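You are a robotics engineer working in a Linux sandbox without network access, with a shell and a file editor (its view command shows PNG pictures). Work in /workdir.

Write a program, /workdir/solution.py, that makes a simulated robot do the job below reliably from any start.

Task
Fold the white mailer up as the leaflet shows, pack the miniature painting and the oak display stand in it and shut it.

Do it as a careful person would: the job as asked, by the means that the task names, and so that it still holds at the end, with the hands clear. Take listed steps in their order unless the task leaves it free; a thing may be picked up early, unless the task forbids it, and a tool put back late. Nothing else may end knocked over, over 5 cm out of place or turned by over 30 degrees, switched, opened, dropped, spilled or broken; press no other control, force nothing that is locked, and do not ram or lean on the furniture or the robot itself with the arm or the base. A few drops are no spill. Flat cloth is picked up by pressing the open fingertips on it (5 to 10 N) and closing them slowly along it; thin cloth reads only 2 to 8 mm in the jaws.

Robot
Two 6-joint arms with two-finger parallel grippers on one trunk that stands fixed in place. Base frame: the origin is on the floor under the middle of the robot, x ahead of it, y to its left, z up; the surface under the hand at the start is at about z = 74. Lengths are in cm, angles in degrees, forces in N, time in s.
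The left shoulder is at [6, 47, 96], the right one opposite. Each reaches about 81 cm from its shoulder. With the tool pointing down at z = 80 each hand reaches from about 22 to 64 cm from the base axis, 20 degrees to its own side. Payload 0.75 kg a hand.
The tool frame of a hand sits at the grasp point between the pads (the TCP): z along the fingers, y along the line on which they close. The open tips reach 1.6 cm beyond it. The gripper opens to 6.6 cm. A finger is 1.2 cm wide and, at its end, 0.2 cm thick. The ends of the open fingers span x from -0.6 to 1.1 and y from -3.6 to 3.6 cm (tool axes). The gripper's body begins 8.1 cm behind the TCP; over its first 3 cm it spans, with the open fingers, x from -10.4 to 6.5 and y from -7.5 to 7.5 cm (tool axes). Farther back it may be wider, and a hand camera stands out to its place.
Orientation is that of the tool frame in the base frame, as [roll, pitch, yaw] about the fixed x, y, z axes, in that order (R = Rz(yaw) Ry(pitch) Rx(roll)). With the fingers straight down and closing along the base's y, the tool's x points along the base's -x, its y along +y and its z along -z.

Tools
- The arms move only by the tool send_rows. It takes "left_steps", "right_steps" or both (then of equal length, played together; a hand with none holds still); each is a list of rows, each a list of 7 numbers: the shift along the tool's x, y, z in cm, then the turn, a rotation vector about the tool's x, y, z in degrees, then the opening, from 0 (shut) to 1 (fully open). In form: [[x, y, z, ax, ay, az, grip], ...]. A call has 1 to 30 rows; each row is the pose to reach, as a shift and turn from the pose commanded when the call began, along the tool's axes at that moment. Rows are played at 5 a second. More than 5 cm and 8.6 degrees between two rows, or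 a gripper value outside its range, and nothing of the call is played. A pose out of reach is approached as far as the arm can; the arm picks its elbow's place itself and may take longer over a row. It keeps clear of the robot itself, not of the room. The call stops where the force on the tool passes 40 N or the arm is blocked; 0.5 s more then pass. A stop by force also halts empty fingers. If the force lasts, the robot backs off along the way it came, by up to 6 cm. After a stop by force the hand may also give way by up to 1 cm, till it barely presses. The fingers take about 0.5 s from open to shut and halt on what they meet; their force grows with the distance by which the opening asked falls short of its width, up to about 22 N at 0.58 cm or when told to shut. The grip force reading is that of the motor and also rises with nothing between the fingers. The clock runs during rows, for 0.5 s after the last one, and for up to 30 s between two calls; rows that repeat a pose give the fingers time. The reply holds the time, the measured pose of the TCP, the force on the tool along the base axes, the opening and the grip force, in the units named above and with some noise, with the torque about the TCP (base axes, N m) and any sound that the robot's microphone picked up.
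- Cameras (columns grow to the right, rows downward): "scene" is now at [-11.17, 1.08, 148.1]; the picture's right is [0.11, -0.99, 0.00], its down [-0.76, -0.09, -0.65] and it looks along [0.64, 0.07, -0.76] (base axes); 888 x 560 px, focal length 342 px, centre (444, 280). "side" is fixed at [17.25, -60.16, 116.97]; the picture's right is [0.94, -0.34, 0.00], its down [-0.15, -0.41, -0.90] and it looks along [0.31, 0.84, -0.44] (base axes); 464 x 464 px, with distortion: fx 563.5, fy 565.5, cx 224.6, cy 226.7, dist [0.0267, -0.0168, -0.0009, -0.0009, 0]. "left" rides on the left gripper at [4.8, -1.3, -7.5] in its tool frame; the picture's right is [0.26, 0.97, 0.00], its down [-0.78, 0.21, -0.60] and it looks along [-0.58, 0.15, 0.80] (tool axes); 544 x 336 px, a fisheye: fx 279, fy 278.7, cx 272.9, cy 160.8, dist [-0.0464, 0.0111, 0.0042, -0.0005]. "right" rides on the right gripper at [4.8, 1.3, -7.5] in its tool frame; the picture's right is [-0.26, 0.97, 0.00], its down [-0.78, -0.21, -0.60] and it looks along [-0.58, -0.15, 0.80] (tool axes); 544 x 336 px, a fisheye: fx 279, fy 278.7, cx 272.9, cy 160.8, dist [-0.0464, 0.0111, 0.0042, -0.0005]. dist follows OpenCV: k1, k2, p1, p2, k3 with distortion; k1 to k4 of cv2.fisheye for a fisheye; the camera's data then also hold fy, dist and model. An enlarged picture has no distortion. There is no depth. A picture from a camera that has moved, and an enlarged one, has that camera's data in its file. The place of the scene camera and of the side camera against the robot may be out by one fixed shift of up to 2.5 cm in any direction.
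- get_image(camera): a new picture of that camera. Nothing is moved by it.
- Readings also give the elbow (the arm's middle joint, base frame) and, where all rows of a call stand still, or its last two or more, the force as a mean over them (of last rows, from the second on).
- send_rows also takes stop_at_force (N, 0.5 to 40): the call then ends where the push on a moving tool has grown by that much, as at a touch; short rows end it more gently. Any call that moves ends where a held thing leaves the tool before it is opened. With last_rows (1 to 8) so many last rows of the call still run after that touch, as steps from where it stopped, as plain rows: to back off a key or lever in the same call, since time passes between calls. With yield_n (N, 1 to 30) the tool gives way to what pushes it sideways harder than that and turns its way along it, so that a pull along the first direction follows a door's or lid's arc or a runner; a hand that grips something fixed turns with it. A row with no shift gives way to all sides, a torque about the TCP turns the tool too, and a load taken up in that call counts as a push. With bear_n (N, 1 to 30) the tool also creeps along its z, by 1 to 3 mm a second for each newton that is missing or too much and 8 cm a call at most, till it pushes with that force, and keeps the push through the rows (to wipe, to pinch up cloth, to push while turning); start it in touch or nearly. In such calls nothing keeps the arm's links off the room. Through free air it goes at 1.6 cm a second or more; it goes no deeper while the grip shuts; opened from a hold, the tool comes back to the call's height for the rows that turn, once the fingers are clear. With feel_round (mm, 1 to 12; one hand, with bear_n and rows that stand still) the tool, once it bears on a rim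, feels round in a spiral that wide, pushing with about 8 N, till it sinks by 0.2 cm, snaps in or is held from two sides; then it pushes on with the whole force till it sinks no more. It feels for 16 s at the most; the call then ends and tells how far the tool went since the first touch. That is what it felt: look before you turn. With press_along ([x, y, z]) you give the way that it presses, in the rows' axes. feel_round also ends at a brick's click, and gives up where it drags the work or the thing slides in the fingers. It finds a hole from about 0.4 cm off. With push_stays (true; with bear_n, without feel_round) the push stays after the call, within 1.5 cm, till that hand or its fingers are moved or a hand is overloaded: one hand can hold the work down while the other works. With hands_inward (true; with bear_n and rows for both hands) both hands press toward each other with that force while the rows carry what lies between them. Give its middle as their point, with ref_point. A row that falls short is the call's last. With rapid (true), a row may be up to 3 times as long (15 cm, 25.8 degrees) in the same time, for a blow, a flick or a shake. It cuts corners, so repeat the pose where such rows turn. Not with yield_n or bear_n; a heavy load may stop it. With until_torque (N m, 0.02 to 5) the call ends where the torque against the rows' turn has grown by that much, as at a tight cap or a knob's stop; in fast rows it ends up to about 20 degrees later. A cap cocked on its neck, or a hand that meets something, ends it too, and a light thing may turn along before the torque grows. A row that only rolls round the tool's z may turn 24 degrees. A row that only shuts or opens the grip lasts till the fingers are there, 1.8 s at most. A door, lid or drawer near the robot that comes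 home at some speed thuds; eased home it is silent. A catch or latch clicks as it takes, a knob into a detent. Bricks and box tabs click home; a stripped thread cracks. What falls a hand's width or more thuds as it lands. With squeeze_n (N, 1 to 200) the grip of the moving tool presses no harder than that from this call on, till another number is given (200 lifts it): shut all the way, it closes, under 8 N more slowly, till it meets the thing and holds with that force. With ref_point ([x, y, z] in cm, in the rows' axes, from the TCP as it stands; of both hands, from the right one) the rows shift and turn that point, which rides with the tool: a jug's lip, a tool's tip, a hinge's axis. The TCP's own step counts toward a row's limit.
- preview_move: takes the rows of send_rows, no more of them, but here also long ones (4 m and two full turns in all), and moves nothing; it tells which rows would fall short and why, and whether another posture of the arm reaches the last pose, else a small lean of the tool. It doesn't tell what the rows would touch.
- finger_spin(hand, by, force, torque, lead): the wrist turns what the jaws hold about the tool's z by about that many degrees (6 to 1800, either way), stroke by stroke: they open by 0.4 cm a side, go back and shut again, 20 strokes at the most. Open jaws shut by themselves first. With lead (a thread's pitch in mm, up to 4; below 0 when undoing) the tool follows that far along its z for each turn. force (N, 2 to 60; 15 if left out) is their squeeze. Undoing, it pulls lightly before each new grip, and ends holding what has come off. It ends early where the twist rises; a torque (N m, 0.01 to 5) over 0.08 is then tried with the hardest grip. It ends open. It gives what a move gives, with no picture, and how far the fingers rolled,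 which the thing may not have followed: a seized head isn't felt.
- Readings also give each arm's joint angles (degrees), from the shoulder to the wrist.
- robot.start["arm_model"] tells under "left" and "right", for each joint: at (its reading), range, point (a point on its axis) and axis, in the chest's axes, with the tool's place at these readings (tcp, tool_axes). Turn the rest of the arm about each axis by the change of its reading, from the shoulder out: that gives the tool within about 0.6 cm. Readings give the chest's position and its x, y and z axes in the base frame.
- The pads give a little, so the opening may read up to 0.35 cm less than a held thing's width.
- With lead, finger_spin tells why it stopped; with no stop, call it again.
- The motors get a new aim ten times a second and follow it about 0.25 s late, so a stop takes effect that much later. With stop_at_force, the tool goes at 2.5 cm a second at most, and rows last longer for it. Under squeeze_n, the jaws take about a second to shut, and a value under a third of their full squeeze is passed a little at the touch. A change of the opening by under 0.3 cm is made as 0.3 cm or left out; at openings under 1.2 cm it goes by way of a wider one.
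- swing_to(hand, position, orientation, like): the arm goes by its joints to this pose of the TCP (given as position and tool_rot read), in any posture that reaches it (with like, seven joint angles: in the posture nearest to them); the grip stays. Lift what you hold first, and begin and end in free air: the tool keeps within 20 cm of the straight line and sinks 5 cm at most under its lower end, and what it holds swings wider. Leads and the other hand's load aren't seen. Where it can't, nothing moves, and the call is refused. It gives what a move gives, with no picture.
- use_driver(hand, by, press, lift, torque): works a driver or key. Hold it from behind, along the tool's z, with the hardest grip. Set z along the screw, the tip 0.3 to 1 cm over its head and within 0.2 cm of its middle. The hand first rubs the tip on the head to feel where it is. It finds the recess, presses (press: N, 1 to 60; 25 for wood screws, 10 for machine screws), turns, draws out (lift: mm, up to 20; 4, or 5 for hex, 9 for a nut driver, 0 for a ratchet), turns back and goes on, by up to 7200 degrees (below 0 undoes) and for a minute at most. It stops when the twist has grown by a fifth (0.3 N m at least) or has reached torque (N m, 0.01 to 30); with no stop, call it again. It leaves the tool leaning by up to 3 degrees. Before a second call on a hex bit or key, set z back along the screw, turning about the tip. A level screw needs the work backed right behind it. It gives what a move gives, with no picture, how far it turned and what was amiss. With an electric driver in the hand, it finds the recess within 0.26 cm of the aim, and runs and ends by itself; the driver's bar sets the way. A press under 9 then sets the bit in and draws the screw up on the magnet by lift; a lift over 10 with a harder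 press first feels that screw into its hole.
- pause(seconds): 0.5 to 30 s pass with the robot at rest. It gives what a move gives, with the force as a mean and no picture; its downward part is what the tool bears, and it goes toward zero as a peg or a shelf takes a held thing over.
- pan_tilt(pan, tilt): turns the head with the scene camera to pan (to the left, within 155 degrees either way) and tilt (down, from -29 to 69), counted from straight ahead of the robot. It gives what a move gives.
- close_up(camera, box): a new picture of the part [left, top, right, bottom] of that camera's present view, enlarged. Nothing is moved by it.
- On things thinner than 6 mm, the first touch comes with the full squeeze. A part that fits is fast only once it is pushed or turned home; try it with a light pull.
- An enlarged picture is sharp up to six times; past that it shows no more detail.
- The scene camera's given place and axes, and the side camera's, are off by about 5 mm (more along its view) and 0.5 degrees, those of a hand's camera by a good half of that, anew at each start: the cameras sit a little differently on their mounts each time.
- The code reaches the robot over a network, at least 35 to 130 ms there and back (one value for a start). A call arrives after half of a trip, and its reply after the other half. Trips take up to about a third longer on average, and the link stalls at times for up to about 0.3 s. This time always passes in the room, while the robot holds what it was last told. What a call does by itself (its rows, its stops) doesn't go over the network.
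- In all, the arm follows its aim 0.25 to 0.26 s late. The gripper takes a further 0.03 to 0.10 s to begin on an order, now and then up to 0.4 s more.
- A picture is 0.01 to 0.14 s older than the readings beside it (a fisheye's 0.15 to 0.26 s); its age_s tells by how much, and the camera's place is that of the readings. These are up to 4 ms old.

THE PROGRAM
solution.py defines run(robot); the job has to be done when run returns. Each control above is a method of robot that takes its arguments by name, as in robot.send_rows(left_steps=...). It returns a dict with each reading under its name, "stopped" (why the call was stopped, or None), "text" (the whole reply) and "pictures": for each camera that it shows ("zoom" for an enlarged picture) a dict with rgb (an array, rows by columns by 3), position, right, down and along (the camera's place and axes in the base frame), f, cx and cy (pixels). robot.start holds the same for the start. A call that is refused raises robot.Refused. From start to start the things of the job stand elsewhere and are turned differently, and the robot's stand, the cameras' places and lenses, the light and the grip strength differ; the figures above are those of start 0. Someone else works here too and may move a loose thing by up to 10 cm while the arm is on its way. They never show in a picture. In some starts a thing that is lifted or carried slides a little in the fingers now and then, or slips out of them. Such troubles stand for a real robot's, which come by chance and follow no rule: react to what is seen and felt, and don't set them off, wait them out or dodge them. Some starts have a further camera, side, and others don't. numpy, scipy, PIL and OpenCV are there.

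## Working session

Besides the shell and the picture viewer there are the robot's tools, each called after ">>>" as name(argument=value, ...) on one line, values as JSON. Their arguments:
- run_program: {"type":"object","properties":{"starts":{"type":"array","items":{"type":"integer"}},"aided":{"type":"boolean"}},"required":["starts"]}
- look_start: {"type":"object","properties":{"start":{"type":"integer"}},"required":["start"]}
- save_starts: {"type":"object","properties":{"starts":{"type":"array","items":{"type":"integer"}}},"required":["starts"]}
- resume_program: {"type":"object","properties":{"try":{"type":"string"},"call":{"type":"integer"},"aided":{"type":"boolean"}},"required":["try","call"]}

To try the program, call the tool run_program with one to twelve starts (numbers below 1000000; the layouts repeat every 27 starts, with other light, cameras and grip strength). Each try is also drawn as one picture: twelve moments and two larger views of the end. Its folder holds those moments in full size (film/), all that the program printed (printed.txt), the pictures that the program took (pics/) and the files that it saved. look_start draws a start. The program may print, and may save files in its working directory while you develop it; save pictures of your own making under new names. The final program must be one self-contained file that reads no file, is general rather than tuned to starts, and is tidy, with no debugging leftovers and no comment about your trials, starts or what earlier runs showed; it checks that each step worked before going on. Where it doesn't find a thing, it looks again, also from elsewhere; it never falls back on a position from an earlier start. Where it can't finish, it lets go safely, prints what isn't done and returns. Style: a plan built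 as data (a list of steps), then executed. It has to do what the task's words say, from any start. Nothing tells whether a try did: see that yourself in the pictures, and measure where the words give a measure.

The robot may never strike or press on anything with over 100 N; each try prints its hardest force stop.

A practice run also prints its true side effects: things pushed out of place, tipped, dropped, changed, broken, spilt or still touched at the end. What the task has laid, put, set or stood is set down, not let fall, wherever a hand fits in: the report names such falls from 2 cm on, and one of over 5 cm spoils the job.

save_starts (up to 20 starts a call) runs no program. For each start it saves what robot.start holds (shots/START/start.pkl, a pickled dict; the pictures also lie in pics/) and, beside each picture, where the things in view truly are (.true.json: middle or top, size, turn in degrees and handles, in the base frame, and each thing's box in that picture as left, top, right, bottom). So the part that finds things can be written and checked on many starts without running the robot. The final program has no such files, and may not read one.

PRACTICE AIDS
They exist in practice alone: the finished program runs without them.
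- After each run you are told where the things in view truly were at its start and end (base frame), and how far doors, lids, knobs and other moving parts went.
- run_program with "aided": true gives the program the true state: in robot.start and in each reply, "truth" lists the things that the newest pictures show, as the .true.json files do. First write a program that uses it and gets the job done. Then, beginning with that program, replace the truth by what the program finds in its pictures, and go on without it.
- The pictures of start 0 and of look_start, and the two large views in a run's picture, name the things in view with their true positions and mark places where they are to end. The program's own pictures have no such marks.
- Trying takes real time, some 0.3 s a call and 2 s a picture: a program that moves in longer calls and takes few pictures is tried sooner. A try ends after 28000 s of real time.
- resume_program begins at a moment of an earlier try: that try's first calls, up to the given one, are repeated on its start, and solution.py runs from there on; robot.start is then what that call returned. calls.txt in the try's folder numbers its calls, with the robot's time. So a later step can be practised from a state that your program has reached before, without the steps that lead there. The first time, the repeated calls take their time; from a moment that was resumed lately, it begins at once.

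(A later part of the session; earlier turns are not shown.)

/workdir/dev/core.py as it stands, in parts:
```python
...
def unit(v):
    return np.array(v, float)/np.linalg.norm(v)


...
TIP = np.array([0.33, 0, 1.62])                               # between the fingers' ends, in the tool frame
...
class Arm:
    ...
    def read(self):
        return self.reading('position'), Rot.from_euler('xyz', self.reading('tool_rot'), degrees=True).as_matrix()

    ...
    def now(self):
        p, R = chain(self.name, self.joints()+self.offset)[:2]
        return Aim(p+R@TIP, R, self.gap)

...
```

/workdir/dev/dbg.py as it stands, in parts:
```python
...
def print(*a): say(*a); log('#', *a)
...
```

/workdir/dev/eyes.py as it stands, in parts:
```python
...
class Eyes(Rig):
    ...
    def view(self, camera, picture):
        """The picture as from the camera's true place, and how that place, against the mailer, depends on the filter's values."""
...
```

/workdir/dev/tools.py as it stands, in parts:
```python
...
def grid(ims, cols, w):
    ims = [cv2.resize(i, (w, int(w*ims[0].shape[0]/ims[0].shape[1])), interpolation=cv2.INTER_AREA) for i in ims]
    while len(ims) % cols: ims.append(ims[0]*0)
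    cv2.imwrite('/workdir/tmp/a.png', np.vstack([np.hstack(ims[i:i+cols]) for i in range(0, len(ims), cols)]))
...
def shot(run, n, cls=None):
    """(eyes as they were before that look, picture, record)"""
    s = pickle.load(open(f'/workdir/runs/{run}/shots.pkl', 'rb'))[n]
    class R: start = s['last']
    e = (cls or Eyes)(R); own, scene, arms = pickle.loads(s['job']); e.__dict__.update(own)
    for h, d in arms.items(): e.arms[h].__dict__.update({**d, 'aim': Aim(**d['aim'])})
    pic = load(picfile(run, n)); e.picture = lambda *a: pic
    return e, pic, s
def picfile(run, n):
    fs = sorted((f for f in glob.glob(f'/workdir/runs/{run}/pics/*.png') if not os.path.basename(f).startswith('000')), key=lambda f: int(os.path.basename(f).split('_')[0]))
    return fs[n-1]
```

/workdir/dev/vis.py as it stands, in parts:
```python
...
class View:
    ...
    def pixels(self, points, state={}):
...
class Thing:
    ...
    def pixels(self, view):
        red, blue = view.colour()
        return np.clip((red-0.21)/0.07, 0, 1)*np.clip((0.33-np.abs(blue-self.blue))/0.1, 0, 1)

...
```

```bash
cd /workdir; cat dev/vis.py
```

```text
# ---------------------------------------------------------------- the mailer's shape
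THICK = 0.3


def cut_panels():
    """name: (parent, point on the crease, way out from the crease, cut edges), all in the flat blank's frame."""
    def arc(cx, cy, r, a, b, n=5):
        return [(cx+r*cosd(t), cy+r*sind(t)) for t in np.linspace(a, b, n)]
    ear = [(8.97, 5.95), (13.75, 5.95), (14.1, 6.3), (14.1, 9.75), (11.6, 11.2), (8.97, 11.37)]
    inner = [(15.92, 5.4), (21.4, 5.07), (21.4, 4.05), (21.7, 3.95), (21.7, 2.0), (21.4, 1.9)]
    wing = [(8.18, 11.85), (9, 12), (10, 12.45), (11, 13.35), (12, 14.7), (13.1, 16.4), (13.1, 20.1), (8.18, 21.82)]
    tuck = [(7.7, 22.5), *arc(5.6, 25.7, 2.1, 0, 90)]
    panels = {
        'floor': (None, (0, 0), (0, 0), [[(-9.32, -5.65)], [(9.32, -5.65)], [(9.32, 5.65)], [(-9.32, 5.65)]]),
        'front': ('floor', (0, -5.65), (0, -1),
                  [[(8.97, -5.65)], [(8.97, -11.55), *arc(0, -11.55, 1.2, 0, 180), (-8.97, -11.55)], [(-8.97, -5.65)]]),
        'back': ('floor', (0, 5.65), (0, 1), [[(8.97, 5.65)], [(8.97, 11.55)], [(-8.97, 11.55)], [(-8.97, 5.65)]]),
        'lid': ('back', (0, 11.55), (0, 1), [[(8.18, 11.55)], [(8.18, 22.5)], [(-8.18, 22.5)], [(-8.18, 11.55)]]),
        'tuck': ('lid', (0, 22.5), (0, 1), [tuck+[(-x, y) for x, y in tuck[::-1]]])}
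    for side, s in SIDE.items():
        for name, parent, crease, cuts in (
                ('front ear', 'front', 8.99, [[(x, -y) for x, y in ear]]),
                ('back ear', 'back', 8.99, [ear]),
                ('outer', 'floor', 9.32, [[(9.32, 5.8), (15.22, 5.8)], [(15.22, -5.8), (9.32, -5.8)]]),
                ('top', f'{side} outer', 15.22, [[(15.22, 5.4), (15.92, 5.4)], [(15.92, -5.4), (15.22, -5.4)]]),
                ('inner', f'{side} top', 15.92, [inner+[(x, -y) for x, y in inner[::-1]]]),
                ('wing', 'lid', 8.18, [wing])):
            panels[f'{side} {name}'] = (parent, (s*crease, 0), (s, 0), [[(s*x, y) for x, y in cut] for cut in cuts])
    return panels


PANELS = cut_panels()
OUTLINES = {name: np.array([p for cut in cuts for p in cut], float) for name, (_, _, _, cuts) in PANELS.items()}


def rim(name, spacing=0.5):
    """Points along a panel's cut edges, and the way out of the panel at each."""
    x, y = OUTLINES[name].T
    sense = np.sign(np.sum(x*np.roll(y, -1)-y*np.roll(x, -1)))
    points = []
    for cut in PANELS[name][3]:
        for a, b in zip(np.array(cut[:-1]), np.array(cut[1:])):
            n, d = int(round(np.linalg.norm(b-a)/spacing)), unit(b-a)
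            points += [(*(a+(b-a)*(i+0.5)/n), sense*d[1], -sense*d[0]) for i in range(n)]
    return np.array(points).reshape(-1, 4)


def crease_line(name, spacing=0.5):
    """Points along the crease by which a panel hangs on its parent."""
    _, at, way, _ = PANELS[name]
    corners = OUTLINES[name][np.abs((OUTLINES[name]-at)@way) < 0.1]
    return np.linspace(corners.min(0), corners.max(0), int(np.ptp(corners, axis=0).max()/spacing))[1:-1]


RIMS = {name: rim(name) for name in PANELS}
CREASES = {name: crease_line(name) for name in PANELS if PANELS[name][0]}


def family(name):
    """A panel and all that hang on it."""
    return [name]+[n for child in PANELS if PANELS[child][0] == name for n in family(child)]


def placed(state):
    """Axes and origin of every panel, for a state with x, y, yaw and the creases' angles."""
    panels = {'floor': (rot('z', state['yaw']), np.array([state['x'], state['y'], TABLE+THICK/2]))}
    for name, (parent, at, way, _) in PANELS.items():
        if parent:
            (R, p), at, a = panels[parent], np.array([*at, 0.]), state.get(name, 0.)
            K = np.array([[0, 0, -way[0]], [0, 0, -way[1]], [way[0], way[1], 0]])
            fold = np.eye(3)+sind(a)*K+(1-cosd(a))*K@K
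            panels[name] = (R@fold, p+R@(at-fold@at))
    return panels


def over(name, points):
    """Which points, given in a panel's own frame, lie over it."""
    a, b, x, y = OUTLINES[name], np.roll(OUTLINES[name], -1, 0), points[:, :1], points[:, 1:2]
    dx, dy = (b-a).T
    crossing = ((a[:, 1] > y) != (b[:, 1] > y)) & (x < a[:, 0]+(y-a[:, 1])*dx/np.where(dy, dy, 1))
    return crossing.sum(1) % 2 == 1


def hidden(points, eye, panels, dark):
    """Which edge points the eye cannot make out: a panel hides them, or they are not dark and have a white panel behind them."""
    out = np.zeros(len(points), bool)
    for name, (R, p) in panels.items():
        a, b = (eye-p)@R, (points-p)@R
        t = a[2]/(a[2]-b[:, 2]+1e-9)
        out |= over(name, a+t[:, None]*(b-a)) & (t > 0) & ((t < 1) | ~dark) & (np.abs(b[:, 2]) > THICK)
    return out


# ---------------------------------------------------------------- pictures
class View:
    """A picture, with its camera turned about pivot and shifted from the place that is given for it."""

    def __init__(self, picture, pivot=np.zeros(3), shift=np.zeros(3), R=np.eye(3)):
        self.rgb = np.asarray(picture['rgb'])[..., :3].astype(np.float32)
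        self.pivot = pivot+shift
        self.at = self.pivot+R@(np.array(picture['position'], float)-pivot)
        self.axes = R@Rot.from_matrix(np.column_stack([picture[k] for k in ('right', 'down', 'along')])).as_matrix()
        self.f = np.array([picture['f'], picture.get('fy') or picture['f']], float)
        self.centre = np.array([picture['cx'], picture['cy']], float)
        self.fisheye = picture['dist'] if 'fish' in str(picture.get('model')) else None

    def pose(self, state):
        """The camera's place and axes, with the further errors that state may hold."""
        error = np.array([state.get(k, 0.) for k in CAMERA])
        R = turn(error[3:])
        return self.pivot+error[:3]+R@(self.at-self.pivot), R@self.axes

    def pixels(self, points, state={}):
        at, axes = self.pose(state)
        v = (np.asarray(points, float)-at)@axes
        if self.fisheye is None:
            scale = 1/np.maximum(v[..., 2], 1e-3)
        else:
            r = np.hypot(v[..., 0], v[..., 1])+1e-9
            t = np.arctan2(r, v[..., 2])
            scale = t*(1+sum(k*t**(2*i+2) for i, k in enumerate(self.fisheye)))/r
        return v[..., :2]*scale[..., None]*self.f+self.centre

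    def inside(self, px, margin=3):
        return np.all((px > margin) & (px < np.array(self.rgb.shape[1::-1])-margin), axis=-1)

    def whiteness(self):
        return cv2.GaussianBlur(self.rgb[..., [0, 2]].min(2), (0, 0), 0.8)

    def darkness(self):
        return 255-2*cv2.GaussianBlur(np.minimum(self.rgb.max(2), 125), (0, 0), 0.8)

    def colour(self):
        """How much redder and bluer than the blue table each pixel is, against its green."""
        logs = np.log(cv2.GaussianBlur(self.rgb, (0, 0), 0.8)+10)
        tint = logs[..., [0, 2]]-logs[..., 1:2]
        cool = (tint[..., 1]-tint[..., 0])*(self.rgb[..., 2] > 60)
        return np.moveaxis(tint-np.median(tint[cool > np.percentile(cool, 96)-0.12], axis=0), -1, 0)


def sample(image, px):
    px = (px-0.5).astype(np.float32)
    return cv2.remap(image, px[..., 0], px[..., 1], cv2.INTER_LINEAR, borderMode=cv2.BORDER_REPLICATE)


@dataclass
class Shape:
    """Something in a view that is lighter in image than floor and than its surround.

    edges(state, sight) gives points on its edges and, if sight is set, the way out of it and along the edge at each, and which show."""
    view: View
    image: np.ndarray
    floor: float
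    edges: Callable

    def across(self, state, reach, n=41):
        """How the image drops along short lines across the edges."""
        view = self.view
        points, out, along, shown = self.edges(state, True)
        px = view.pixels(points, state)
        tangent = view.pixels(points+0.1*along, state)-px
        normal = tangent[:, ::-1]*[1, -1]/(np.linalg.norm(tangent, axis=1, keepdims=True)+1e-9)
        widen = np.sum((view.pixels(points+0.1*out, state)-px)*normal, 1)/0.1
        normal *= np.sign(widen)[:, None]
        scale = view.f[0]/np.linalg.norm(points-view.pose(state)[0], axis=1)
        steps = np.linspace(-1, 1, n)*np.maximum(reach*scale, 3)[:, None]
        line = px[:, None]+steps[..., None]*normal[:, None]
        gap = np.maximum(1.2, 0.03*scale)[:, None, None]*normal[:, None]
        inner, outer = (sum(sample(self.image, line+s*gap+k*tangent[:, None]) for k in (-1.5, 0, 1.5))/3 for s in (-1, 1))
        drop = (inner-outer)/(inner+20)*(inner > self.floor)
        return px, normal, scale, steps, drop, shown & view.inside(px) & (np.abs(widen) > 0.12*scale)

    def score(self, state, taken):
        """How well the edges show, leaving out those that fall on the pixels taken by other edges."""
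        px, _, scale, _, drop, shown = self.across(state, 0.22, 9)
        free = np.linalg.norm(px[:, None]-taken, axis=2).min(1) > 0.35*scale
        return np.sum(np.minimum(drop.max(1), 0.2)[shown & free]-0.07)

    def snap(self, state, spread, reaches):
        """Moves the values named in spread (their likely errors) till the edges lie on those in the picture."""
        keys, sigma = list(spread), np.array(list(spread.values()), float)
        value = first = np.array([state.get(k, 0.) for k in keys])

        def at(values):
            return {**state, **dict(zip(keys, values))}

        def misses(values):
            now = at(values)
            return (np.sum((self.view.pixels(self.edges(now, False), now)-target)*normal, 1)/scale)[good]
        for reach in reaches:
            px, normal, scale, steps, drop, shown = self.across(at(value), reach)
            n = drop.shape[1]
            best = np.argmax(drop*(1-0.3*np.linspace(-1, 1, n)**2), 1)
            peak = drop[np.arange(len(px)), best]
            weight = np.clip(drop-0.7*peak[:, None], 0, None)*(np.abs(np.arange(n)-best[:, None]) <= 6)+1e-12
            good = shown & (peak > 0.12) & (best > 0) & (best < n-1)
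            target = px+((weight*steps).sum(1)/weight.sum(1))[:, None]*normal
            miss, step = misses(value), np.zeros(len(keys))
            slope = np.column_stack([(misses(value+d)-miss)/0.01 for d in np.diag(sigma*0.01)])
            for tolerance in reach*np.array([0.5, 0.3, 0.2, 0.2, 0.2]):
                w = 1/(1+((miss+slope@step)/tolerance)**2)**2/(3*tolerance)**2
                firmness = slope.T@(slope*w[:, None])+np.eye(len(keys))
                step = -np.linalg.solve(firmness, slope.T@(w*miss)+(value-first)/sigma)
            value = value+step*sigma
        hits = np.sum(np.abs(misses(value)) < 0.09)
        return Fit(at(value), np.linalg.inv(firmness)*np.outer(sigma, sigma), hits, hits/max(shown.sum(), 20))


@dataclass
class Fit:
    state: dict
    doubt: np.ndarray           # covariance of the values that were moved
    hits: int                   # edge points that were found
    share: float                # the same, as a share of those that should show


def mailer_shape(view, state, names=tuple(PANELS)):
    """The cut edges of these panels, and those of their folded creases that stand out against the background."""
    walled = [f'{side} {part}' for side in SIDE if state.get(f'{side} top', 0) > 60 for part in ('front ear', 'back ear', 'inner')]
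    cut = [n for n in names if n not in walled]
    folded = [n for n in cut if n in CREASES and state.get(n, 0) > 35]
    image, lift = view.whiteness(), {}

    def edges(now, sight):
        panels, eye = placed(now), view.pose(now)[0]
        points = np.concatenate([line[n][:, :2]@panels[n][0].T[:2]+panels[n][1] for line, some in ((RIMS, cut), (CREASES, folded)) for n in some])
        if not sight:
            return points+lift['all']
        parts = []
        for n in cut:
            R, p = panels[n]
            out, face = RIMS[n][:, 2:]@R.T[:2], np.sign((eye-p)@R[:, 2])*R[:, 2]
            ray = eye-p-RIMS[n][:, :2]@R.T[:2]
            dark = np.sum(out*ray, 1) > 0.25*np.linalg.norm(ray, axis=1)                          # the cut face shows
            parts.append((0*out+face, out-dark[:, None]*face, np.cross(out, R[:, 2]), np.ones(len(out), bool), dark))
        for n in folded:
            (parent, _, way, _), (R, p) = PANELS[n], panels[n]
            leaves = np.array([R[:, :2]@way, -panels[parent][0][:, :2]@way])
            along = np.cross(leaves[0], R[:, 2])
            out = unit(np.cross(along, p+R[:, :2]@CREASES[n][0]-eye))
            out, each = -out*np.sign(leaves[0]@out), np.ones((len(CREASES[n]), 1))
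            parts.append((each*out, each*out, each*along, each[:, 0]*(leaves@out).max() < -0.08, each[:, 0] < 0))
        face, out, along, shown, dark = (np.concatenate(v) for v in zip(*parts))
        lift['all'] = face*THICK/2
        return points+lift['all'], out, along, shown & ~hidden(points+lift['all'], eye, panels, dark)
    return Shape(view, image, 70, edges)


def mailer_faces(state):
    return [OUTLINES[name]@R.T[:2]+p for name, (R, p) in placed(state).items()]


def sweep(view, state, name, angles):
    """The angle of a crease at which its panels' edges show best."""
    shape = mailer_shape(view, {**state, name: max(angles)}, family(name))
    others, *_, shown = mailer_shape(view, state, [n for n in PANELS if n not in family(name)]).edges(state, True)
    scores = np.array([shape.score({**state, name: a}, view.pixels(others[shown])) for a in angles])
    scores += 0.4*(np.abs(angles-state.get(name, 0)) < 12)
    return angles[(scores > scores.max()-0.3) & (np.abs(angles-angles[scores.argmax()]) < 15)].mean()


def search(view, image, faces, state, reach, yaws, grain=0.3):
    """Where within reach a thing's outline best covers the light part of image. Gives its state and a score of up to 1."""
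    eye, centre = view.at, np.array([state['x'], state['y']])

    def cast(yaw):
        return [eye[:2]+(f[:, :2]-eye[:2])*(eye[2]-TABLE)/(eye[2]-f[:, 2:])-centre for f in faces({**state, 'yaw': yaw})]
    size, n = int(max(np.abs(np.concatenate(cast(yaw))).max()+2.5 for yaw in yaws)/grain), int(reach/grain)
    x, y = np.meshgrid(*(c+grain*np.arange(-size-n, size+n+1) for c in centre))
    px = view.pixels(np.stack([x, y, 0*x+TABLE], -1))
    flat, best = (sample(image, px)*view.inside(px)).astype(np.float32), (state, -1)
    for yaw in yaws:
        mask = np.zeros((2*size+1, 2*size+1), np.uint8)
        for face in cast(yaw):
            cv2.fillPoly(mask, [np.round(face/grain+size).astype(np.int32)], 1)
        ring = cv2.dilate(mask, cv2.getStructuringElement(cv2.MORPH_ELLIPSE, (13, 13)))-mask
        _, score, _, at = cv2.minMaxLoc(cv2.matchTemplate(flat, (mask/mask.sum()-ring/ring.sum()).astype(np.float32), cv2.TM_CCORR))
        if score > best[1]:
            best = {**state, 'x': centre[0]+grain*(at[0]-n), 'y': centre[1]+grain*(at[1]-n), 'yaw': yaw}, score
    return best


def card_pixels(view):
    """1 for white card, 0 for other things, and between the two where the dark robot hides the table."""
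    red, _ = view.colour()
    return 0.5+(np.clip((0.13-np.abs(red-0.19))/0.07, 0, 1)-0.5)*np.clip((view.rgb.max(2)-70)/25, 0, 1)


def fit_fingers(view, tcp, R, gap):
    """How far the hand camera sits from its given place, in base axes, by the outline of the fingertips."""
    points, out, along = [], [], []
    for s in (-1, 1):
        near, far, back = np.array([0.85, s*gap/2, TIP[2]]), np.array([-0.19, s*gap/2, TIP[2]]), np.array([0.85, s*(gap/2+0.08), TIP[2]])
        flank, ridge = np.array([-0.32, s*0.08, -1]), np.array([0.19, s*0.47, -1])
        for a, b, way, n in ((0.8*near+0.2*far, 0.8*far+0.2*near, [0, 0, 1], 8), (far+0.3*flank, far+2.2*flank, [-1, -s, 0], 12),
                             (back+0.3*ridge, back+2.2*ridge, [1, s, 0], 12)):
            points, out, along = points+list(np.linspace(a, b, n)), out+[unit(way)]*n, along+[unit(b-a)]*n
    points, out, along = np.array(points)@R.T+tcp, np.array(out)@R.T, np.array(along)@R.T
    shape = Shape(view, view.darkness(), 80, lambda now, sight: (points, out, along, True) if sight else points)
    shifts = np.stack(np.meshgrid(*[np.arange(-0.7, 0.71, 0.07)]*3), -1).reshape(-1, 1, 3)
    inner, outer = (sample(shape.image, view.pixels(points+s*0.12*out-shifts)) for s in (-1, 1))
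    guess = dict(zip(CAMERA, shifts[np.argmax(np.minimum(inner-outer, 60).mean(1)), 0]))
    return shape.snap(guess, dict.fromkeys(guess, 0.3), (0.25, 0.12, 0.08))


# ---------------------------------------------------------------- the things to be packed
@dataclass
class Thing:
    name: str
    size: tuple                 # length, width, height
    blue: float                 # its colour, as View.colour gives it
    hand: str
    parking: tuple              # a place on the table, clear of the folding
    seat: tuple                 # its place in the mailer

    def pose(self, state):
        return (np.array([state['x'], state['y'], state.get('z', TABLE+self.size[2]/2)]),
                rot('z', state['yaw'])@rot('y', state.get('pitch', 0.))@rot('x', state.get('roll', 0.)))

    def faces(self, state):
        p, R = self.pose(state)
        square = np.array([[s, 1, 1, s, 1, -1, s, -1, -1, s, -1, 1] for s in (-1, 1)]).reshape(2, 4, 3)
        return [p+np.roll(face, k, 1)*self.size/2@R.T for k in range(3) for face in square]

    def pixels(self, view):
        red, blue = view.colour()
        return np.clip((red-0.21)/0.07, 0, 1)*np.clip((0.33-np.abs(blue-self.blue))/0.1, 0, 1)

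    def shape(self, view):
        """The outline of the thing as a block."""
        axes, size, ridges = np.eye(3), np.array(self.size), []
        for k, a, b in product(range(3), (-1, 1), (-1, 1)):
            one, other = a*axes[k-1], b*axes[k-2]
            ridges += [((one+other)*size/2+t*axes[k], one, other, axes[k]) for t in np.arange(0.2-size[k]/2, size[k]/2, 0.3)]
        local, one, other, along = np.array(ridges).transpose(1, 0, 2)

        def edges(now, sight):
            p, R = self.pose(now)
            if not sight:
                return p+local@R.T
            ray = (view.pose(now)[0]-p)@R-local
            facing = [np.sum(ray*normal, 1, keepdims=True) for normal in (one, other)]
            out = one*np.abs(facing[1])+other*np.abs(facing[0])
            return p+local@R.T, out/np.linalg.norm(out, axis=1, keepdims=True)@R.T, along@R.T, (facing[0]*facing[1])[:, 0] < 0
        return Shape(view, np.clip(50+250*view.colour()[0], 0, 130), 90, edges)
```

```bash
cd /workdir; ls runs | tail -12; sed -n '/== 11/,/== 13/p' runs/062_start0/log.txt | cut -c1-220
```

```text
061_start1
061_start3
061_start5
061_start6
062_start0
062_start1
062_start12
062_start2
062_start3
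062_start5
062_start7
062_start8
== 11 fold and lock the left side t=691
695 drag:14 l -13.13,-2.13,7.87 m0.1,0.1,0.1 gap0.0 g17 F-10,-10,3 | r 12.85,-1.95,7.73 m0.1,-0.1,0.3 gap3.03 g0 F11,-10,2 
  look#54 left ok 60 0.28 err 0.03,0.03,-0.03,0.00,0.01,0.21 at 38.42,4.04,-89.14 off -0.1,-0.4,-0.1
698 land:2 l -13.03,-2.15,1.34 m0.0,0.1,-0.0 gap0.0 g17 F4,3,6 | r 12.94,-2.09,1.42 m0.1,0.1,-0.1 gap0.0 g14 F-2,3,5 
699 land:3 l -13.02,-1.89,0.35 m0.0,-0.1,-0.0 gap0.0 g18 F-2,-2,5 | r 12.89,-2.01,0.56 m0.1,0.0,-0.3 gap0.0 g14 F-0,-1,4 
  touched left 0.35 -> 0.37
  touched right 0.56 -> 0.49
700 drag:17 l -13.02,-1.86,0.34 m0.0,-0.1,-0.0 gap0.0 g17 F-4,-5,15 | r 12.96,-2.05,0.24 m0.0,0.0,0.1 gap0.0 g14 F-4,1,17 
701 drag:19 l -13.01,-1.54,0.35 m0.0,-0.5,-0.1 gap0.0 g18 F10,15,2 | r 13.05,-1.63,0.28 m-0.0,-0.4,0.0 gap0.0 g14 F-11,13,1 box 38.1,4.3,-89
702 drag:20 l -13.03,-2.07,0.35 m0.0,-0.4,-0.1 gap0.0 g17 F9,12,-1 | r 13.08,-2.08,0.27 m-0.1,-0.3,0.0 gap0.0 g14 F-10,14,1 box 37.6,4.3,-89
702 drag:21 l -13.06,-1.87,0.36 m0.1,-0.1,-0.1 gap0.0 g18 F-10,-11,5 | r 12.94,-2.03,0.29 m0.1,0.0,0.0 gap0.0 g14 F10,-10,5 
704 rise:2 l -13.12,-1.70,7.83 m0.1,-0.3,0.2 gap0.0 g18 F-2,-2,-9 | r 13.02,-2.00,7.69 m-0.0,0.0,0.3 gap0.0 g14 F2,-0,-9 
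706 aside:3 l -27.15,-1.46,18.85 m0.1,-0.0,0.1 gap6.6 g0 F1,1,-9 | r 31.05,-1.67,19.10 m-0.0,0.2,-0.1 gap6.6 g0 F-6,12,-2 
  look#55 scene ok 347 0.90 err 0.00,-0.00,0.00,0.01,0.00,0.01 at 37.58,4.00,-89.35 off -0.0,-0.4,-0.3 f=73/73 b=70/68 lid=-0/-1
711 hold:4 l -3.55,-2.11,8.94 m-0.0,-0.1,0.1 gap0.0 g18 F-13,-11,2 
  look#56 left ok 45 0.32 err 0.30,0.35,0.04,-0.01,-0.11,0.17 at 37.40,3.79,-89.39 off -0.2,-0.6,-0.4
714 land:2 l -3.67,-2.27,1.26 m0.1,0.1,0.0 gap0.0 g18 F-0,1,6 
715 land:3 l -3.61,-2.30,0.42 m0.0,0.1,-0.1 gap0.0 g17 F-1,-2,4 
  touched left 0.42 -> 0.44
716 hold:7 l -3.58,-2.25,0.38 m-0.0,0.0,-0.1 gap0.0 g17 F-11,-10,25 
720 brace:7 r 9.33,0.97,1.82 m-0.0,0.0,-0.0 gap3.6 g0 F12,-6,7 
721 brace:9 r 9.23,3.84,1.82 m0.1,0.1,-0.0 gap3.6 g0 F11,-7,7 f=89
723 grip:2 r 8.85,3.83,1.78 m0.1,0.1,0.0 gap0.2 g22 F13,-7,6 box 37.8,4.2,-90 RbE=89
725 brace:11 r 8.86,3.46,1.15 m0.1,0.1,0.1 gap0.2 g22 F5,-5,9 b=79
726 brace:9 r 9.32,3.83,1.48 m-0.0,0.1,0.3 gap3.6 g0 F-12,8,-9 RbE=81
728 grip:2 r 9.07,3.78,1.71 m-0.1,0.1,0.1 gap0.2 g22 F13,-5,1 box 37.8,4.0,-90 RbE=89
730 brace:11 r 9.08,3.61,1.23 m-0.1,-0.0,0.0 gap0.2 g22 F10,-7,11 b=84
732 rise:2 l -3.43,-2.03,13.72 m-0.2,-0.2,0.3 gap0.0 g17 F-2,-2,-9 
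737 aside:3 l -27.20,-1.06,19.02 m-0.0,-0.1,-0.0 gap6.6 g0 F6,14,-2 
  look#57 scene ok 262 0.68 err -0.04,0.01,-0.01,-0.00,0.00,-0.18 at 37.91,3.62,-90.20 off 0.0,-0.4,-0.2 f=89/90 b=87/85 lid=-2/-1
740 raise_side:5 l -23.24,-1.94,6.79 m0.1,0.1,0.1 gap0.0 g17 F0,6,6 
  look#58 left ok 72 0.44 err -0.06,-0.09,0.08,-0.19,-0.22,-0.04 at 37.93,3.63,-90.24 off 0.0,-0.4,-0.2 Lin=22/22
743 raise_side:8 l -22.59,-1.81,0.94 m-0.1,0.0,-0.0 gap0.0 g16 F-4,-10,8 
749 raise_side:9 l -6.26,-1.81,9.65 m-0.1,0.0,-0.0 gap0.0 g17 F-11,-9,4 box 38.0,4.1,-90 LbE=89 LfE=89 Lin=43 Lout=87 Ltop=9
751 raise_side:10 l -21.14,-1.80,7.47 m-0.1,-0.0,-0.0 gap0.0 g17 F4,11,-6 Lin=24 Lout=41 Ltop=1
754 roll_side:9 l -17.47,-1.02,5.43 m0.1,-0.2,0.0 gap2.99 g0 F-1,-8,7 LbE=84 LfE=86
758 roll_side:11 l -6.34,-1.41,6.37 m-0.6,0.2,0.1 gap4.17 g0 F-11,-7,6 b=85 LbE=90 LfE=90 Lin=47 Lout=90 Ltop=53
759 roll_side:11 l -6.25,-1.47,4.59 m-0.3,0.3,0.3 gap3.62 g1 F-12,-7,5 Lin=55 Lout=85 Ltop=76
760 roll_side:11 l -6.53,-1.38,2.88 m0.1,0.2,0.4 gap3.35 g0 F-11,-7,6 Lin=58 Lout=89 Ltop=95
762 roll_side:11 l -6.18,-1.24,1.53 m-0.0,0.0,0.1 gap3.35 g0 F-11,-7,6 Lin=60 Ltop=97
763 grip:2 l -8.91,-1.07,1.58 m-0.1,-0.1,-0.1 gap0.83 g22 F11,7,-9 box 38.0,4.2,-91 Lin=110 Ltop=70
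765 roll_side:17 l -8.89,-1.09,1.56 m-0.1,-0.1,-0.5 gap0.83 g22 F-8,-5,24 
  wait Lin=105 Ltop=75
769 roll_side:17 l -8.88,-1.07,1.48 m-0.1,-0.1,-0.4 gap0.83 g21 F-9,-8,27 Lin=104 Ltop=77
  ! pause ['heard: click, click']
  wait Lin=100 Ltop=80
773 roll_side:22 l -9.03,-1.15,1.39 m0.1,-0.1,0.1 gap2.53 g0 F1,3,-6 box 38.0,4.2,-90 b=87
774 roll_side:24 l -10.96,-5.21,10.68 m-0.0,-0.0,0.3 gap6.54 g0 F13,9,-5 
776 unbrace:2 r 8.83,3.21,0.93 m-0.0,-0.0,0.3 gap2.99 g0 F-2,3,-4 RbE=81
778 unbrace:3 r 8.68,0.73,8.82 m0.1,-0.1,0.4 gap2.99 g0 F1,-0,-9 
781 aside:3 l -27.38,-2.01,18.94 m0.0,-0.0,0.1 gap6.54 g0 F5,11,-2 | r 30.60,-1.74,19.01 m0.0,-0.1,-0.0 gap6.6 g0 F-7,13,-3 
  look#59 scene ok 264 0.83 err 0.02,-0.07,-0.00,0.01,0.00,-0.06 at 37.99,3.81,-90.65 off -0.0,-0.4,-0.7 f=89/90 b=89/88 lid=-2/-1 Lout=91/90
== 12 fold and lock the right side t=783
789 hold_box:2 l -9.01,-2.39,9.97 m0.0,-0.0,0.0 gap3.64 g0 F-13,-9,1 
  look#60 left ok 51 0.41 err 0.10,0.38,-0.16,0.50,0.01,-0.10 at 37.93,3.60,-90.53 off -0.1,-0.6,-0.5
792 hold_box:4 l -8.82,-2.32,3.43 m-0.2,-0.1,0.2 gap3.64 g0 F4,3,5 
793 grip:2 l -8.87,-2.32,3.33 m-0.1,-0.1,0.3 gap0.85 g22 F13,9,-1 
795 hold_box:6 l -9.03,-2.44,3.32 m0.1,0.0,0.3 gap0.85 g22 F14,10,0 box 37.8,4.2,-90
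798 raise_side:5 r 23.23,-1.85,6.73 m-0.1,0.0,0.2 gap0.0 g18 F0,1,5 
  look#61 right ok 83 0.52 err 0.16,-0.11,0.04,-0.25,-0.53,-0.67 at 37.88,3.64,-90.36 off 0.1,-0.7,-0.4 Rin=21/21
800 raise_side:8 r 22.54,-1.78,0.93 m0.1,-0.0,-0.0 gap0.0 g18 F5,-7,8 
806 raise_side:9 r 6.20,-1.74,9.93 m0.2,-0.1,-0.3 gap0.0 g17 F11,-8,3 box 37.7,4.4,-90 RbE=88 RfE=89 Rin=49 Rout=80 Rtop=11
809 raise_side:10 r 21.06,-1.85,7.57 m0.1,0.1,-0.1 gap0.0 g16 F-7,10,-8 Rin=26 Rout=37 Rtop=1
811 roll_side:9 r 17.43,-1.32,5.39 m-0.0,0.1,0.1 gap2.99 g0 F5,-6,7 RbE=82 RfE=85
816 roll_side:11 r 6.52,-1.49,6.46 m0.4,0.3,0.0 gap4.17 g0 F11,-4,7 RbE=90 RfE=90 Rin=53 Rout=90 Rtop=47
817 roll_side:11 r 6.14,-1.60,4.73 m0.4,0.4,0.2 gap3.6 g2 F10,-6,6 Rin=66 Rout=85 Rtop=67
818 roll_side:11 r 6.28,-1.44,3.02 m0.2,0.2,0.3 gap3.32 g1 F7,-4,6 Rin=71 Rout=88 Rtop=84
819 roll_side:11 r 6.17,-1.33,1.64 m0.0,0.1,-0.0 gap3.32 g0 F13,-6,5 Rtop=91
821 grip:2 r 8.47,-1.41,1.55 m0.5,0.2,-0.0 gap0.83 g23 F-19,6,-2 box 37.5,4.4,-90 Rin=108 Rout=90 Rtop=73
823 roll_side:17 r 8.50,-1.41,1.51 m0.5,0.2,-0.4 gap0.83 g22 F-8,-1,18 
  wait Rin=105 Rtop=75
826 roll_side:17 r 8.50,-1.41,1.50 m0.5,0.2,-0.4 gap0.83 g22 F12,-12,23 
  wait Rin=102 Rtop=78
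830 roll_side:17 r 8.46,-1.38,1.33 m0.5,0.2,-0.2 gap0.85 g22 F-6,-1,27 
  ! pause ['heard: click, click']
  wait Rin=100 Rtop=80
834 roll_side:22 r 8.87,-1.34,1.31 m0.1,0.1,0.2 gap2.55 g0 F-12,6,-8 
836 roll_side:24 r 10.91,-5.32,10.54 m0.1,0.1,0.4 gap6.56 g0 F-14,8,-6 
837 free_box:1 l -9.09,-2.52,3.49 m0.1,0.1,0.1 gap3.47 g0 F-3,-4,-1 
838 free_box:2 l -8.96,-2.48,9.66 m-0.0,0.1,0.3 gap3.47 g0 F-2,-1,-9 
843 aside:3 l -27.37,-1.95,18.97 m0.0,-0.1,0.0 gap6.56 g0 F5,14,-1 | r 30.50,-1.76,18.92 m0.1,0.1,0.1 gap6.56 g0 F-7,13,-2 
  look#62 scene ok 221 0.88 err 0.02,0.01,-0.00,0.01,0.00,-0.30 at 37.58,4.10,-90.07 off 0.1,-0.3,-0.1 f=89/90 b=91/88 lid=-2/-1 Rout=90/90
== 13 pack the painting t=845
```

```bash
cd /workdir; sed -n '/== 11/,/Try 1/p' runs/062_start3/log.txt | cut -c1-220; echo; sed -n '/== 11/,/Try 1/p' runs/062_start12/log.txt | cut -c1-220
```

```text
== 11 fold and lock the left side t=624
631 hold:4 l -3.42,-2.07,9.24 m-0.2,-0.1,-0.2 gap0.0 g26 F-11,-9,2 
  look#47 left ok 48 0.33 err 0.10,0.28,0.11,-0.22,0.22,0.78 at 37.75,3.72,-89.20 off 0.2,-0.4,-1.2
633 land:2 l -3.31,-1.84,1.79 m-0.3,-0.4,-0.5 gap0.0 g26 F4,3,6 
635 land:3 l -3.54,-2.14,0.41 m-0.1,-0.1,-0.1 gap0.0 g25 F-2,-3,2 
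  touched left 0.41 -> 0.43
636 hold:7 l -3.59,-2.13,0.39 m-0.0,-0.1,-0.1 gap0.0 g26 F-8,-7,18 
639 brace:7 r 9.23,0.82,1.83 m0.1,-0.0,-0.0 gap3.5 g0 F13,-7,7 
641 brace:9 r 9.17,3.93,1.86 m0.1,-0.0,-0.1 gap3.5 g0 F14,-9,8 f=92
643 grip:2 r 8.95,3.91,1.78 m0.0,-0.0,0.0 gap0.19 g26 F14,-7,7 RbE=89
645 brace:11 r 8.82,3.78,1.55 m0.2,-0.2,-0.3 gap0.22 g20 F10,-8,16 b=72 RbE=91
646 brace:9 r 9.42,3.86,1.53 m-0.1,0.0,0.3 gap3.6 g0 F-14,8,-10 RbE=84
648 grip:2 r 8.90,3.95,1.98 m0.1,-0.1,-0.2 gap0.22 g18 F8,-3,2 RbE=90
650 brace:11 r 8.84,3.74,1.62 m0.2,-0.1,-0.4 gap0.22 g20 F8,-7,16 b=78
652 rise:2 l -3.95,-2.10,13.69 m0.3,-0.1,0.3 gap0.0 g26 F-1,-1,-8 
657 aside:3 l -27.45,-1.26,19.09 m0.2,-0.1,-0.1 gap6.6 g0 F6,11,-1 
  look#48 scene ok 251 0.65 err -0.00,0.02,-0.00,-0.01,0.00,-0.01 at 37.83,3.96,-88.80 off 0.3,-0.1,-0.8 f=91/92 b=79/78 lid=1/0
658 brace:17 r 9.07,3.60,1.60 m0.2,-0.1,-0.3 gap0.22 g21 F-2,0,26 
  look#49 scene ok 252 0.65 err -0.00,0.01,-0.00,-0.01,0.00,-0.00 at 37.84,3.97,-88.80 off 0.3,-0.1,-0.8 f=91/92 b=79/78 lid=2/0
660 brace:17 r 9.13,3.59,1.60 m0.1,-0.1,-0.3 gap0.19 g20 F-6,4,29 
662 raise_side:5 l -23.31,-1.77,6.89 m0.2,-0.0,0.0 gap0.0 g16 F-0,5,5 box 37.6,4.1,-89
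  look#50 left ok 61 0.34 err -0.32,-0.01,-0.07,0.10,0.04,0.12 at 37.84,4.00,-88.84 off 0.2,-0.1,0.2 Lin=22/21
665 raise_side:8 l -22.71,-2.05,0.81 m0.1,0.3,0.1 gap0.0 g16 F-3,-7,7 RfE=84
671 raise_side:9 l -6.21,-2.03,9.59 m-0.1,0.2,0.0 gap0.0 g15 F-10,-8,3 
674 raise_side:10 l -21.04,-1.80,7.48 m-0.2,-0.0,-0.0 gap0.0 g16 F5,10,-8 Lin=32 RbE=89
676 roll_side:9 l -17.42,-1.18,5.61 m0.0,-0.0,-0.2 gap3.0 g0 F-4,-5,6 
680 roll_side:11 l -6.60,-1.93,5.76 m-0.3,0.7,0.7 gap4.2 g0 F-11,-8,3 box 37.7,4.0,-90
682 roll_side:11 l -6.56,-1.84,3.98 m0.0,0.6,0.9 gap3.6 g0 F-11,-7,4 
683 roll_side:11 l -6.71,-1.63,2.59 m0.3,0.4,0.7 gap3.31 g0 F-12,-7,4 
684 roll_side:11 l -6.37,-1.12,1.73 m0.2,-0.1,-0.1 gap3.26 g0 F-14,-7,9 
686 grip:2 l -9.12,-1.12,1.64 m0.1,-0.1,-0.1 gap0.26 g28 F9,8,-0 
688 roll_side:17 l -9.07,-1.03,1.61 m0.1,-0.2,-0.5 gap0.24 g19 F-17,-9,27 
  wait 
691 roll_side:17 l -9.02,-1.00,1.62 m0.1,-0.2,-0.5 gap0.22 g19 F-19,-12,30 LfE=85
  wait 
  ! send_rows ['stopped in row 2 (left hand): the force on the tool passed its limit at 43 N (the readings are from after the stop); the commanded pose is now the measured one']
696 roll_side:17 l -9.01,-1.02,1.64 m0.0,0.0,-0.0 gap0.22 g18 F-6,-4,0 
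# Try 1 to fold and lock the left side: stopped in row 2 (left hand): the force on the tool passed its limit at 43 N (the readings are from after the stop); the commanded pose is now the measured one

== 11 fold and lock the left side t=718
725 hold:4 l -3.44,-1.92,9.13 m-0.2,-0.3,-0.1 gap0.0 g19 F-13,-9,4 
  look#58 left ok 53 0.37 err 0.11,0.31,-0.02,0.01,-0.07,-0.10 at 37.89,3.90,-88.25 off -0.3,0.1,0.7
727 land:2 l -3.41,-1.90,1.46 m-0.2,-0.3,-0.2 gap0.0 g19 F-2,-2,6 
729 land:3 l -3.42,-1.82,0.54 m-0.2,-0.4,-0.2 gap0.0 g19 F5,4,5 
  touched left 0.54 -> 0.50
730 hold:7 l -3.52,-1.94,0.35 m-0.1,-0.3,-0.0 gap0.0 g18 F4,5,10 
733 brace:7 r 9.44,0.95,1.70 m-0.1,-0.2,0.1 gap3.5 g0 F13,-7,7 
735 brace:9 r 9.21,3.88,1.85 m0.1,0.0,-0.0 gap3.5 g0 F13,-10,7 f=92
737 grip:2 r 8.86,3.75,1.87 m0.1,0.1,-0.1 gap0.2 g24 F13,-7,5 RbE=89
739 brace:11 r 8.85,3.54,1.45 m0.1,0.1,-0.2 gap0.2 g24 F8,-10,13 b=75
740 brace:9 r 9.30,3.81,1.58 m-0.0,0.1,0.2 gap3.6 g0 F-15,9,-11 RbE=80
742 grip:2 r 8.90,3.74,1.76 m0.1,0.2,0.0 gap0.2 g24 F12,-7,1 RbE=89
744 brace:11 r 8.88,3.60,1.30 m0.1,0.0,-0.0 gap0.2 g24 F10,-9,13 b=81
746 rise:2 l -3.89,-2.10,13.71 m0.3,-0.1,0.3 gap0.0 g19 F-2,-1,-8 
751 aside:3 l -27.21,-0.92,18.98 m0.1,-0.1,0.0 gap6.6 g0 F7,14,-2 
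  look#59 scene ok 236 0.61 err 0.03,0.01,-0.00,0.01,-0.00,-0.12 at 37.95,4.03,-88.71 off -0.3,0.3,0.3 f=92/92 b=83/82 lid=-1/-1
752 brace:17 r 9.02,3.63,1.21 m0.1,-0.0,0.0 gap0.2 g24 F-12,5,8 b=83
  look#60 scene ok 237 0.61 err 0.03,0.00,0.00,0.01,-0.00,-0.12 at 37.95,4.04,-88.69 off -0.2,0.3,0.3 f=92/92 b=85/83 lid=-2/-1
754 brace:17 r 9.14,3.52,1.04 m-0.0,0.1,0.2 gap0.2 g24 F8,-6,14 b=86 RbE=88
757 raise_side:5 l -23.24,-1.65,6.82 m0.1,-0.2,0.1 gap0.0 g18 F-2,4,6 b=88
  look#61 left ok 44 0.27 err -0.05,0.04,-0.04,-0.12,-0.11,0.16 at 37.96,4.03,-88.70 off -0.2,0.3,0.3 Lin=22/21
760 raise_side:8 l -22.56,-1.85,0.93 m-0.1,0.0,-0.0 gap0.0 g17 F-4,-9,8 
765 raise_side:9 l -6.28,-1.70,9.82 m-0.1,-0.1,-0.2 gap0.0 g18 F-9,-8,6 box 38.2,2.7,-86 LfE=87 Lout=14 LW=15 RbE=92 RfE=90
768 raise_side:10 l -20.90,-1.74,7.71 m-0.3,-0.1,-0.3 gap0.0 g18 F6,10,-7 Lin=24
770 roll_side:9 l -17.36,-1.30,5.63 m-0.1,0.1,-0.2 gap3.0 g0 F-4,-9,8 
775 roll_side:11 l -6.76,-1.67,6.00 m-0.1,0.5,0.5 gap4.22 g1 F-14,-8,2 LbE=86 LfE=89 Lin=18 Lout=63
776 roll_side:11 l -6.81,-1.47,4.38 m0.3,0.3,0.5 gap3.6 g1 F-16,-9,7 Lin=16 Lout=64
  ! send_rows ['stopped in row 3 (left hand): the force on the tool passed its limit at 40 N (the readings are from after the stop); the commanded pose is now the measured one']
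779 roll_side:11 l -9.10,-0.33,3.91 m-0.0,-0.1,-0.0 gap3.42 g2 F0,-0,2 box 38.4,2.5,-86 Lin=23 Lout=60 Ltop=2
# Try 1 to fold and lock the left side: stopped in row 3 (left hand): the force on the tool passed its limit at 40 N (the readings are from after the stop); the commanded pose is now the measured one
```

```bash
cd /workdir; ls runs/050*/pics runs/051*/pics runs/052*/pics | tail -70 | tr '\n' ' '; cat > tmp/v.py <<'E'
exec(open('/workdir/dev/tools.py').read())
ims=[cv2.imread(picfile(r,n)) for r,n in (('062_start3',48),('062_start0',57))]
print([i.shape for i in ims])
grid(ims,2,800)
E
python3 tmp/v.py
```

```text
runs/050_start4/pics: 277_scene.json 277_scene.png 290_scene.json 290_scene.png 300_scene.json 300_scene.png 310_scene.json 310_scene.png 315_scene.json 315_scene.png 317_scene.json 317_scene.png 318_zoom.json 318_zoom.png  runs/051_start4/pics: 277_scene.json 277_scene.png 290_scene.json 290_scene.png 291_zoom.json 291_zoom.png 292_right.json 292_right.png 315_scene.json 315_scene.png  runs/052_start4/pics: 277_scene.json 277_scene.png 287_scene.json 287_scene.png 297_scene.json 297_scene.png 307_scene.json 307_scene.png 312_scene.json 312_scene.png 322_scene.json 322_scene.png 333_scene.json 333_scene.png 340_zoom.json 340_zoom.png 342_scene.json 342_scene.png [(560, 888, 3), (560, 888, 3)]
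```

View /workdir/tmp/a.png

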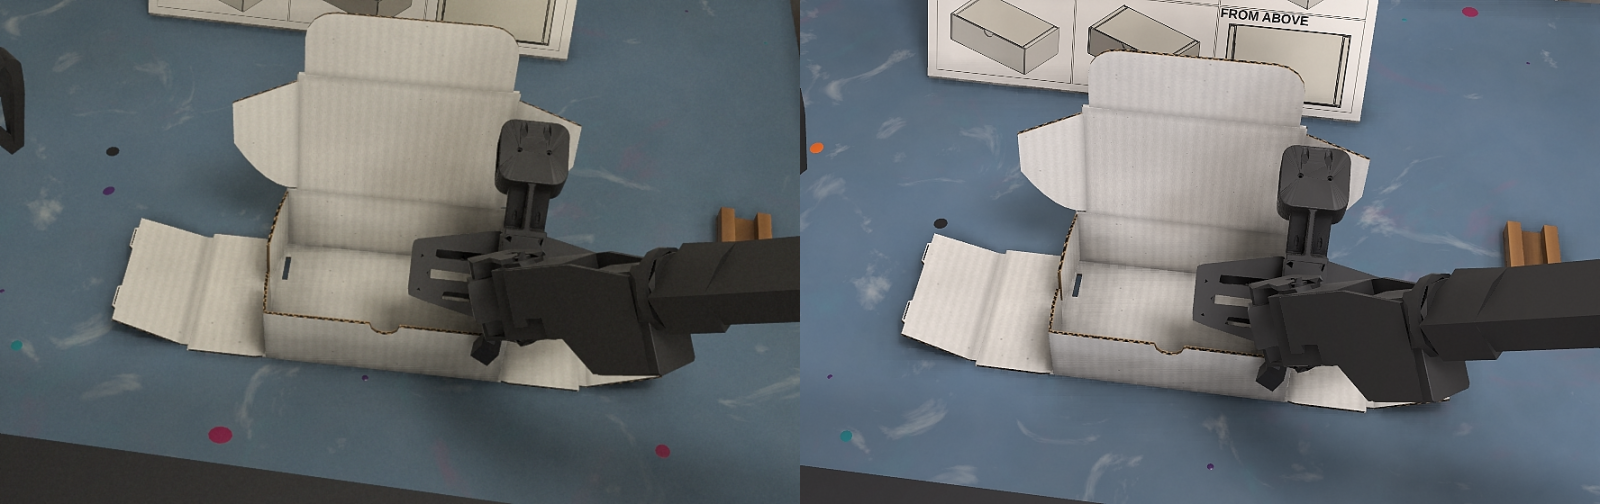

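```bash
cd /workdir; cat > tmp/v.py <<'E'
exec(open('/workdir/dev/tools.py').read())
ims=[]
for r,n in (('062_start3',48),('062_start0',57)):
    e,pic,s=shot(r,n); view=e.view('scene',pic)[0]; a=e.arms['right'].now()
    R=a.R; tcp=a.at-R@TIP
    cam=tcp+R@[4.8,1.3,-7.5]
    u,v=view.pixels(cam)
    im=cv2.imread(picfile(r,n)); im=np.clip(im.astype(float)**0.75*4,0,255).astype(np.uint8)
    k=7; x0,y0=int(u)-55,int(v)-55
    im=cv2.resize(im[y0:y0+110,x0:x0+110],None,fx=k,fy=k,interpolation=cv2.INTER_CUBIC)
    def mark(p,c):
        q=(view.pixels(p)-[x0,y0])*k; cv2.circle(im,(int(q[0]),int(q[1])),4,c,-1)
    mark(cam,(0,0,255))
    look=R@unit([-0.58,-0.15,0.8]); right=R@unit([-0.26,0.97,0]); down=R@unit([-0.78,-0.21,-0.6])
    for d in (1,2): mark(cam-d*look,(0,255,255))
    mark(cam+right,(0,255,0)); mark(cam-right,(0,255,0)); mark(cam+down,(255,0,0)); mark(cam-down,(255,0,255))
    print((cam-e.origin)@e.axes, look@e.axes, right@e.axes, down@e.axes, (a.at-e.origin)@e.axes, (view.at-e.origin)@e.axes)
    ims.append(im)
grid(ims,2,770)
E
python3 tmp/v.py; cat start0/pics/000_right.json | head -40 | tr -d '\n '; ls shots | head -40 | tr '\n' ' '
```

```text
[ 7.54 -5.64  5.5 ] [ 0.15  0.97 -0.22] [-0.97  0.19  0.18] [0.21 0.19 0.96] [8.79 3.75 1.62] [  1.36 -49.71  71.44]
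[ 7.64 -5.71  5.17] [ 0.16  0.96 -0.22] [-0.97  0.2   0.17] [0.21 0.19 0.96] [8.99 3.65 1.23] [  2.39 -48.56  72.51]
{"position":[24.12,3.55,105.32],"right":[0.2549,0.9669,-0.0134],"down":[0.7797,-0.1973,0.5944],"along":[0.5719,-0.1619,-0.8041],"f":279.0,"cx":272.9,"cy":160.8,"fy":278.7,"dist":[-0.0464,0.0111,0.0042,-0.0005],"model":"fisheye","age_s":0.239}0 1 10 11 12 13 15 16 17 18 19 2 20 21 22 23 24 25 26 3 4 5 6 7 8 9 
```

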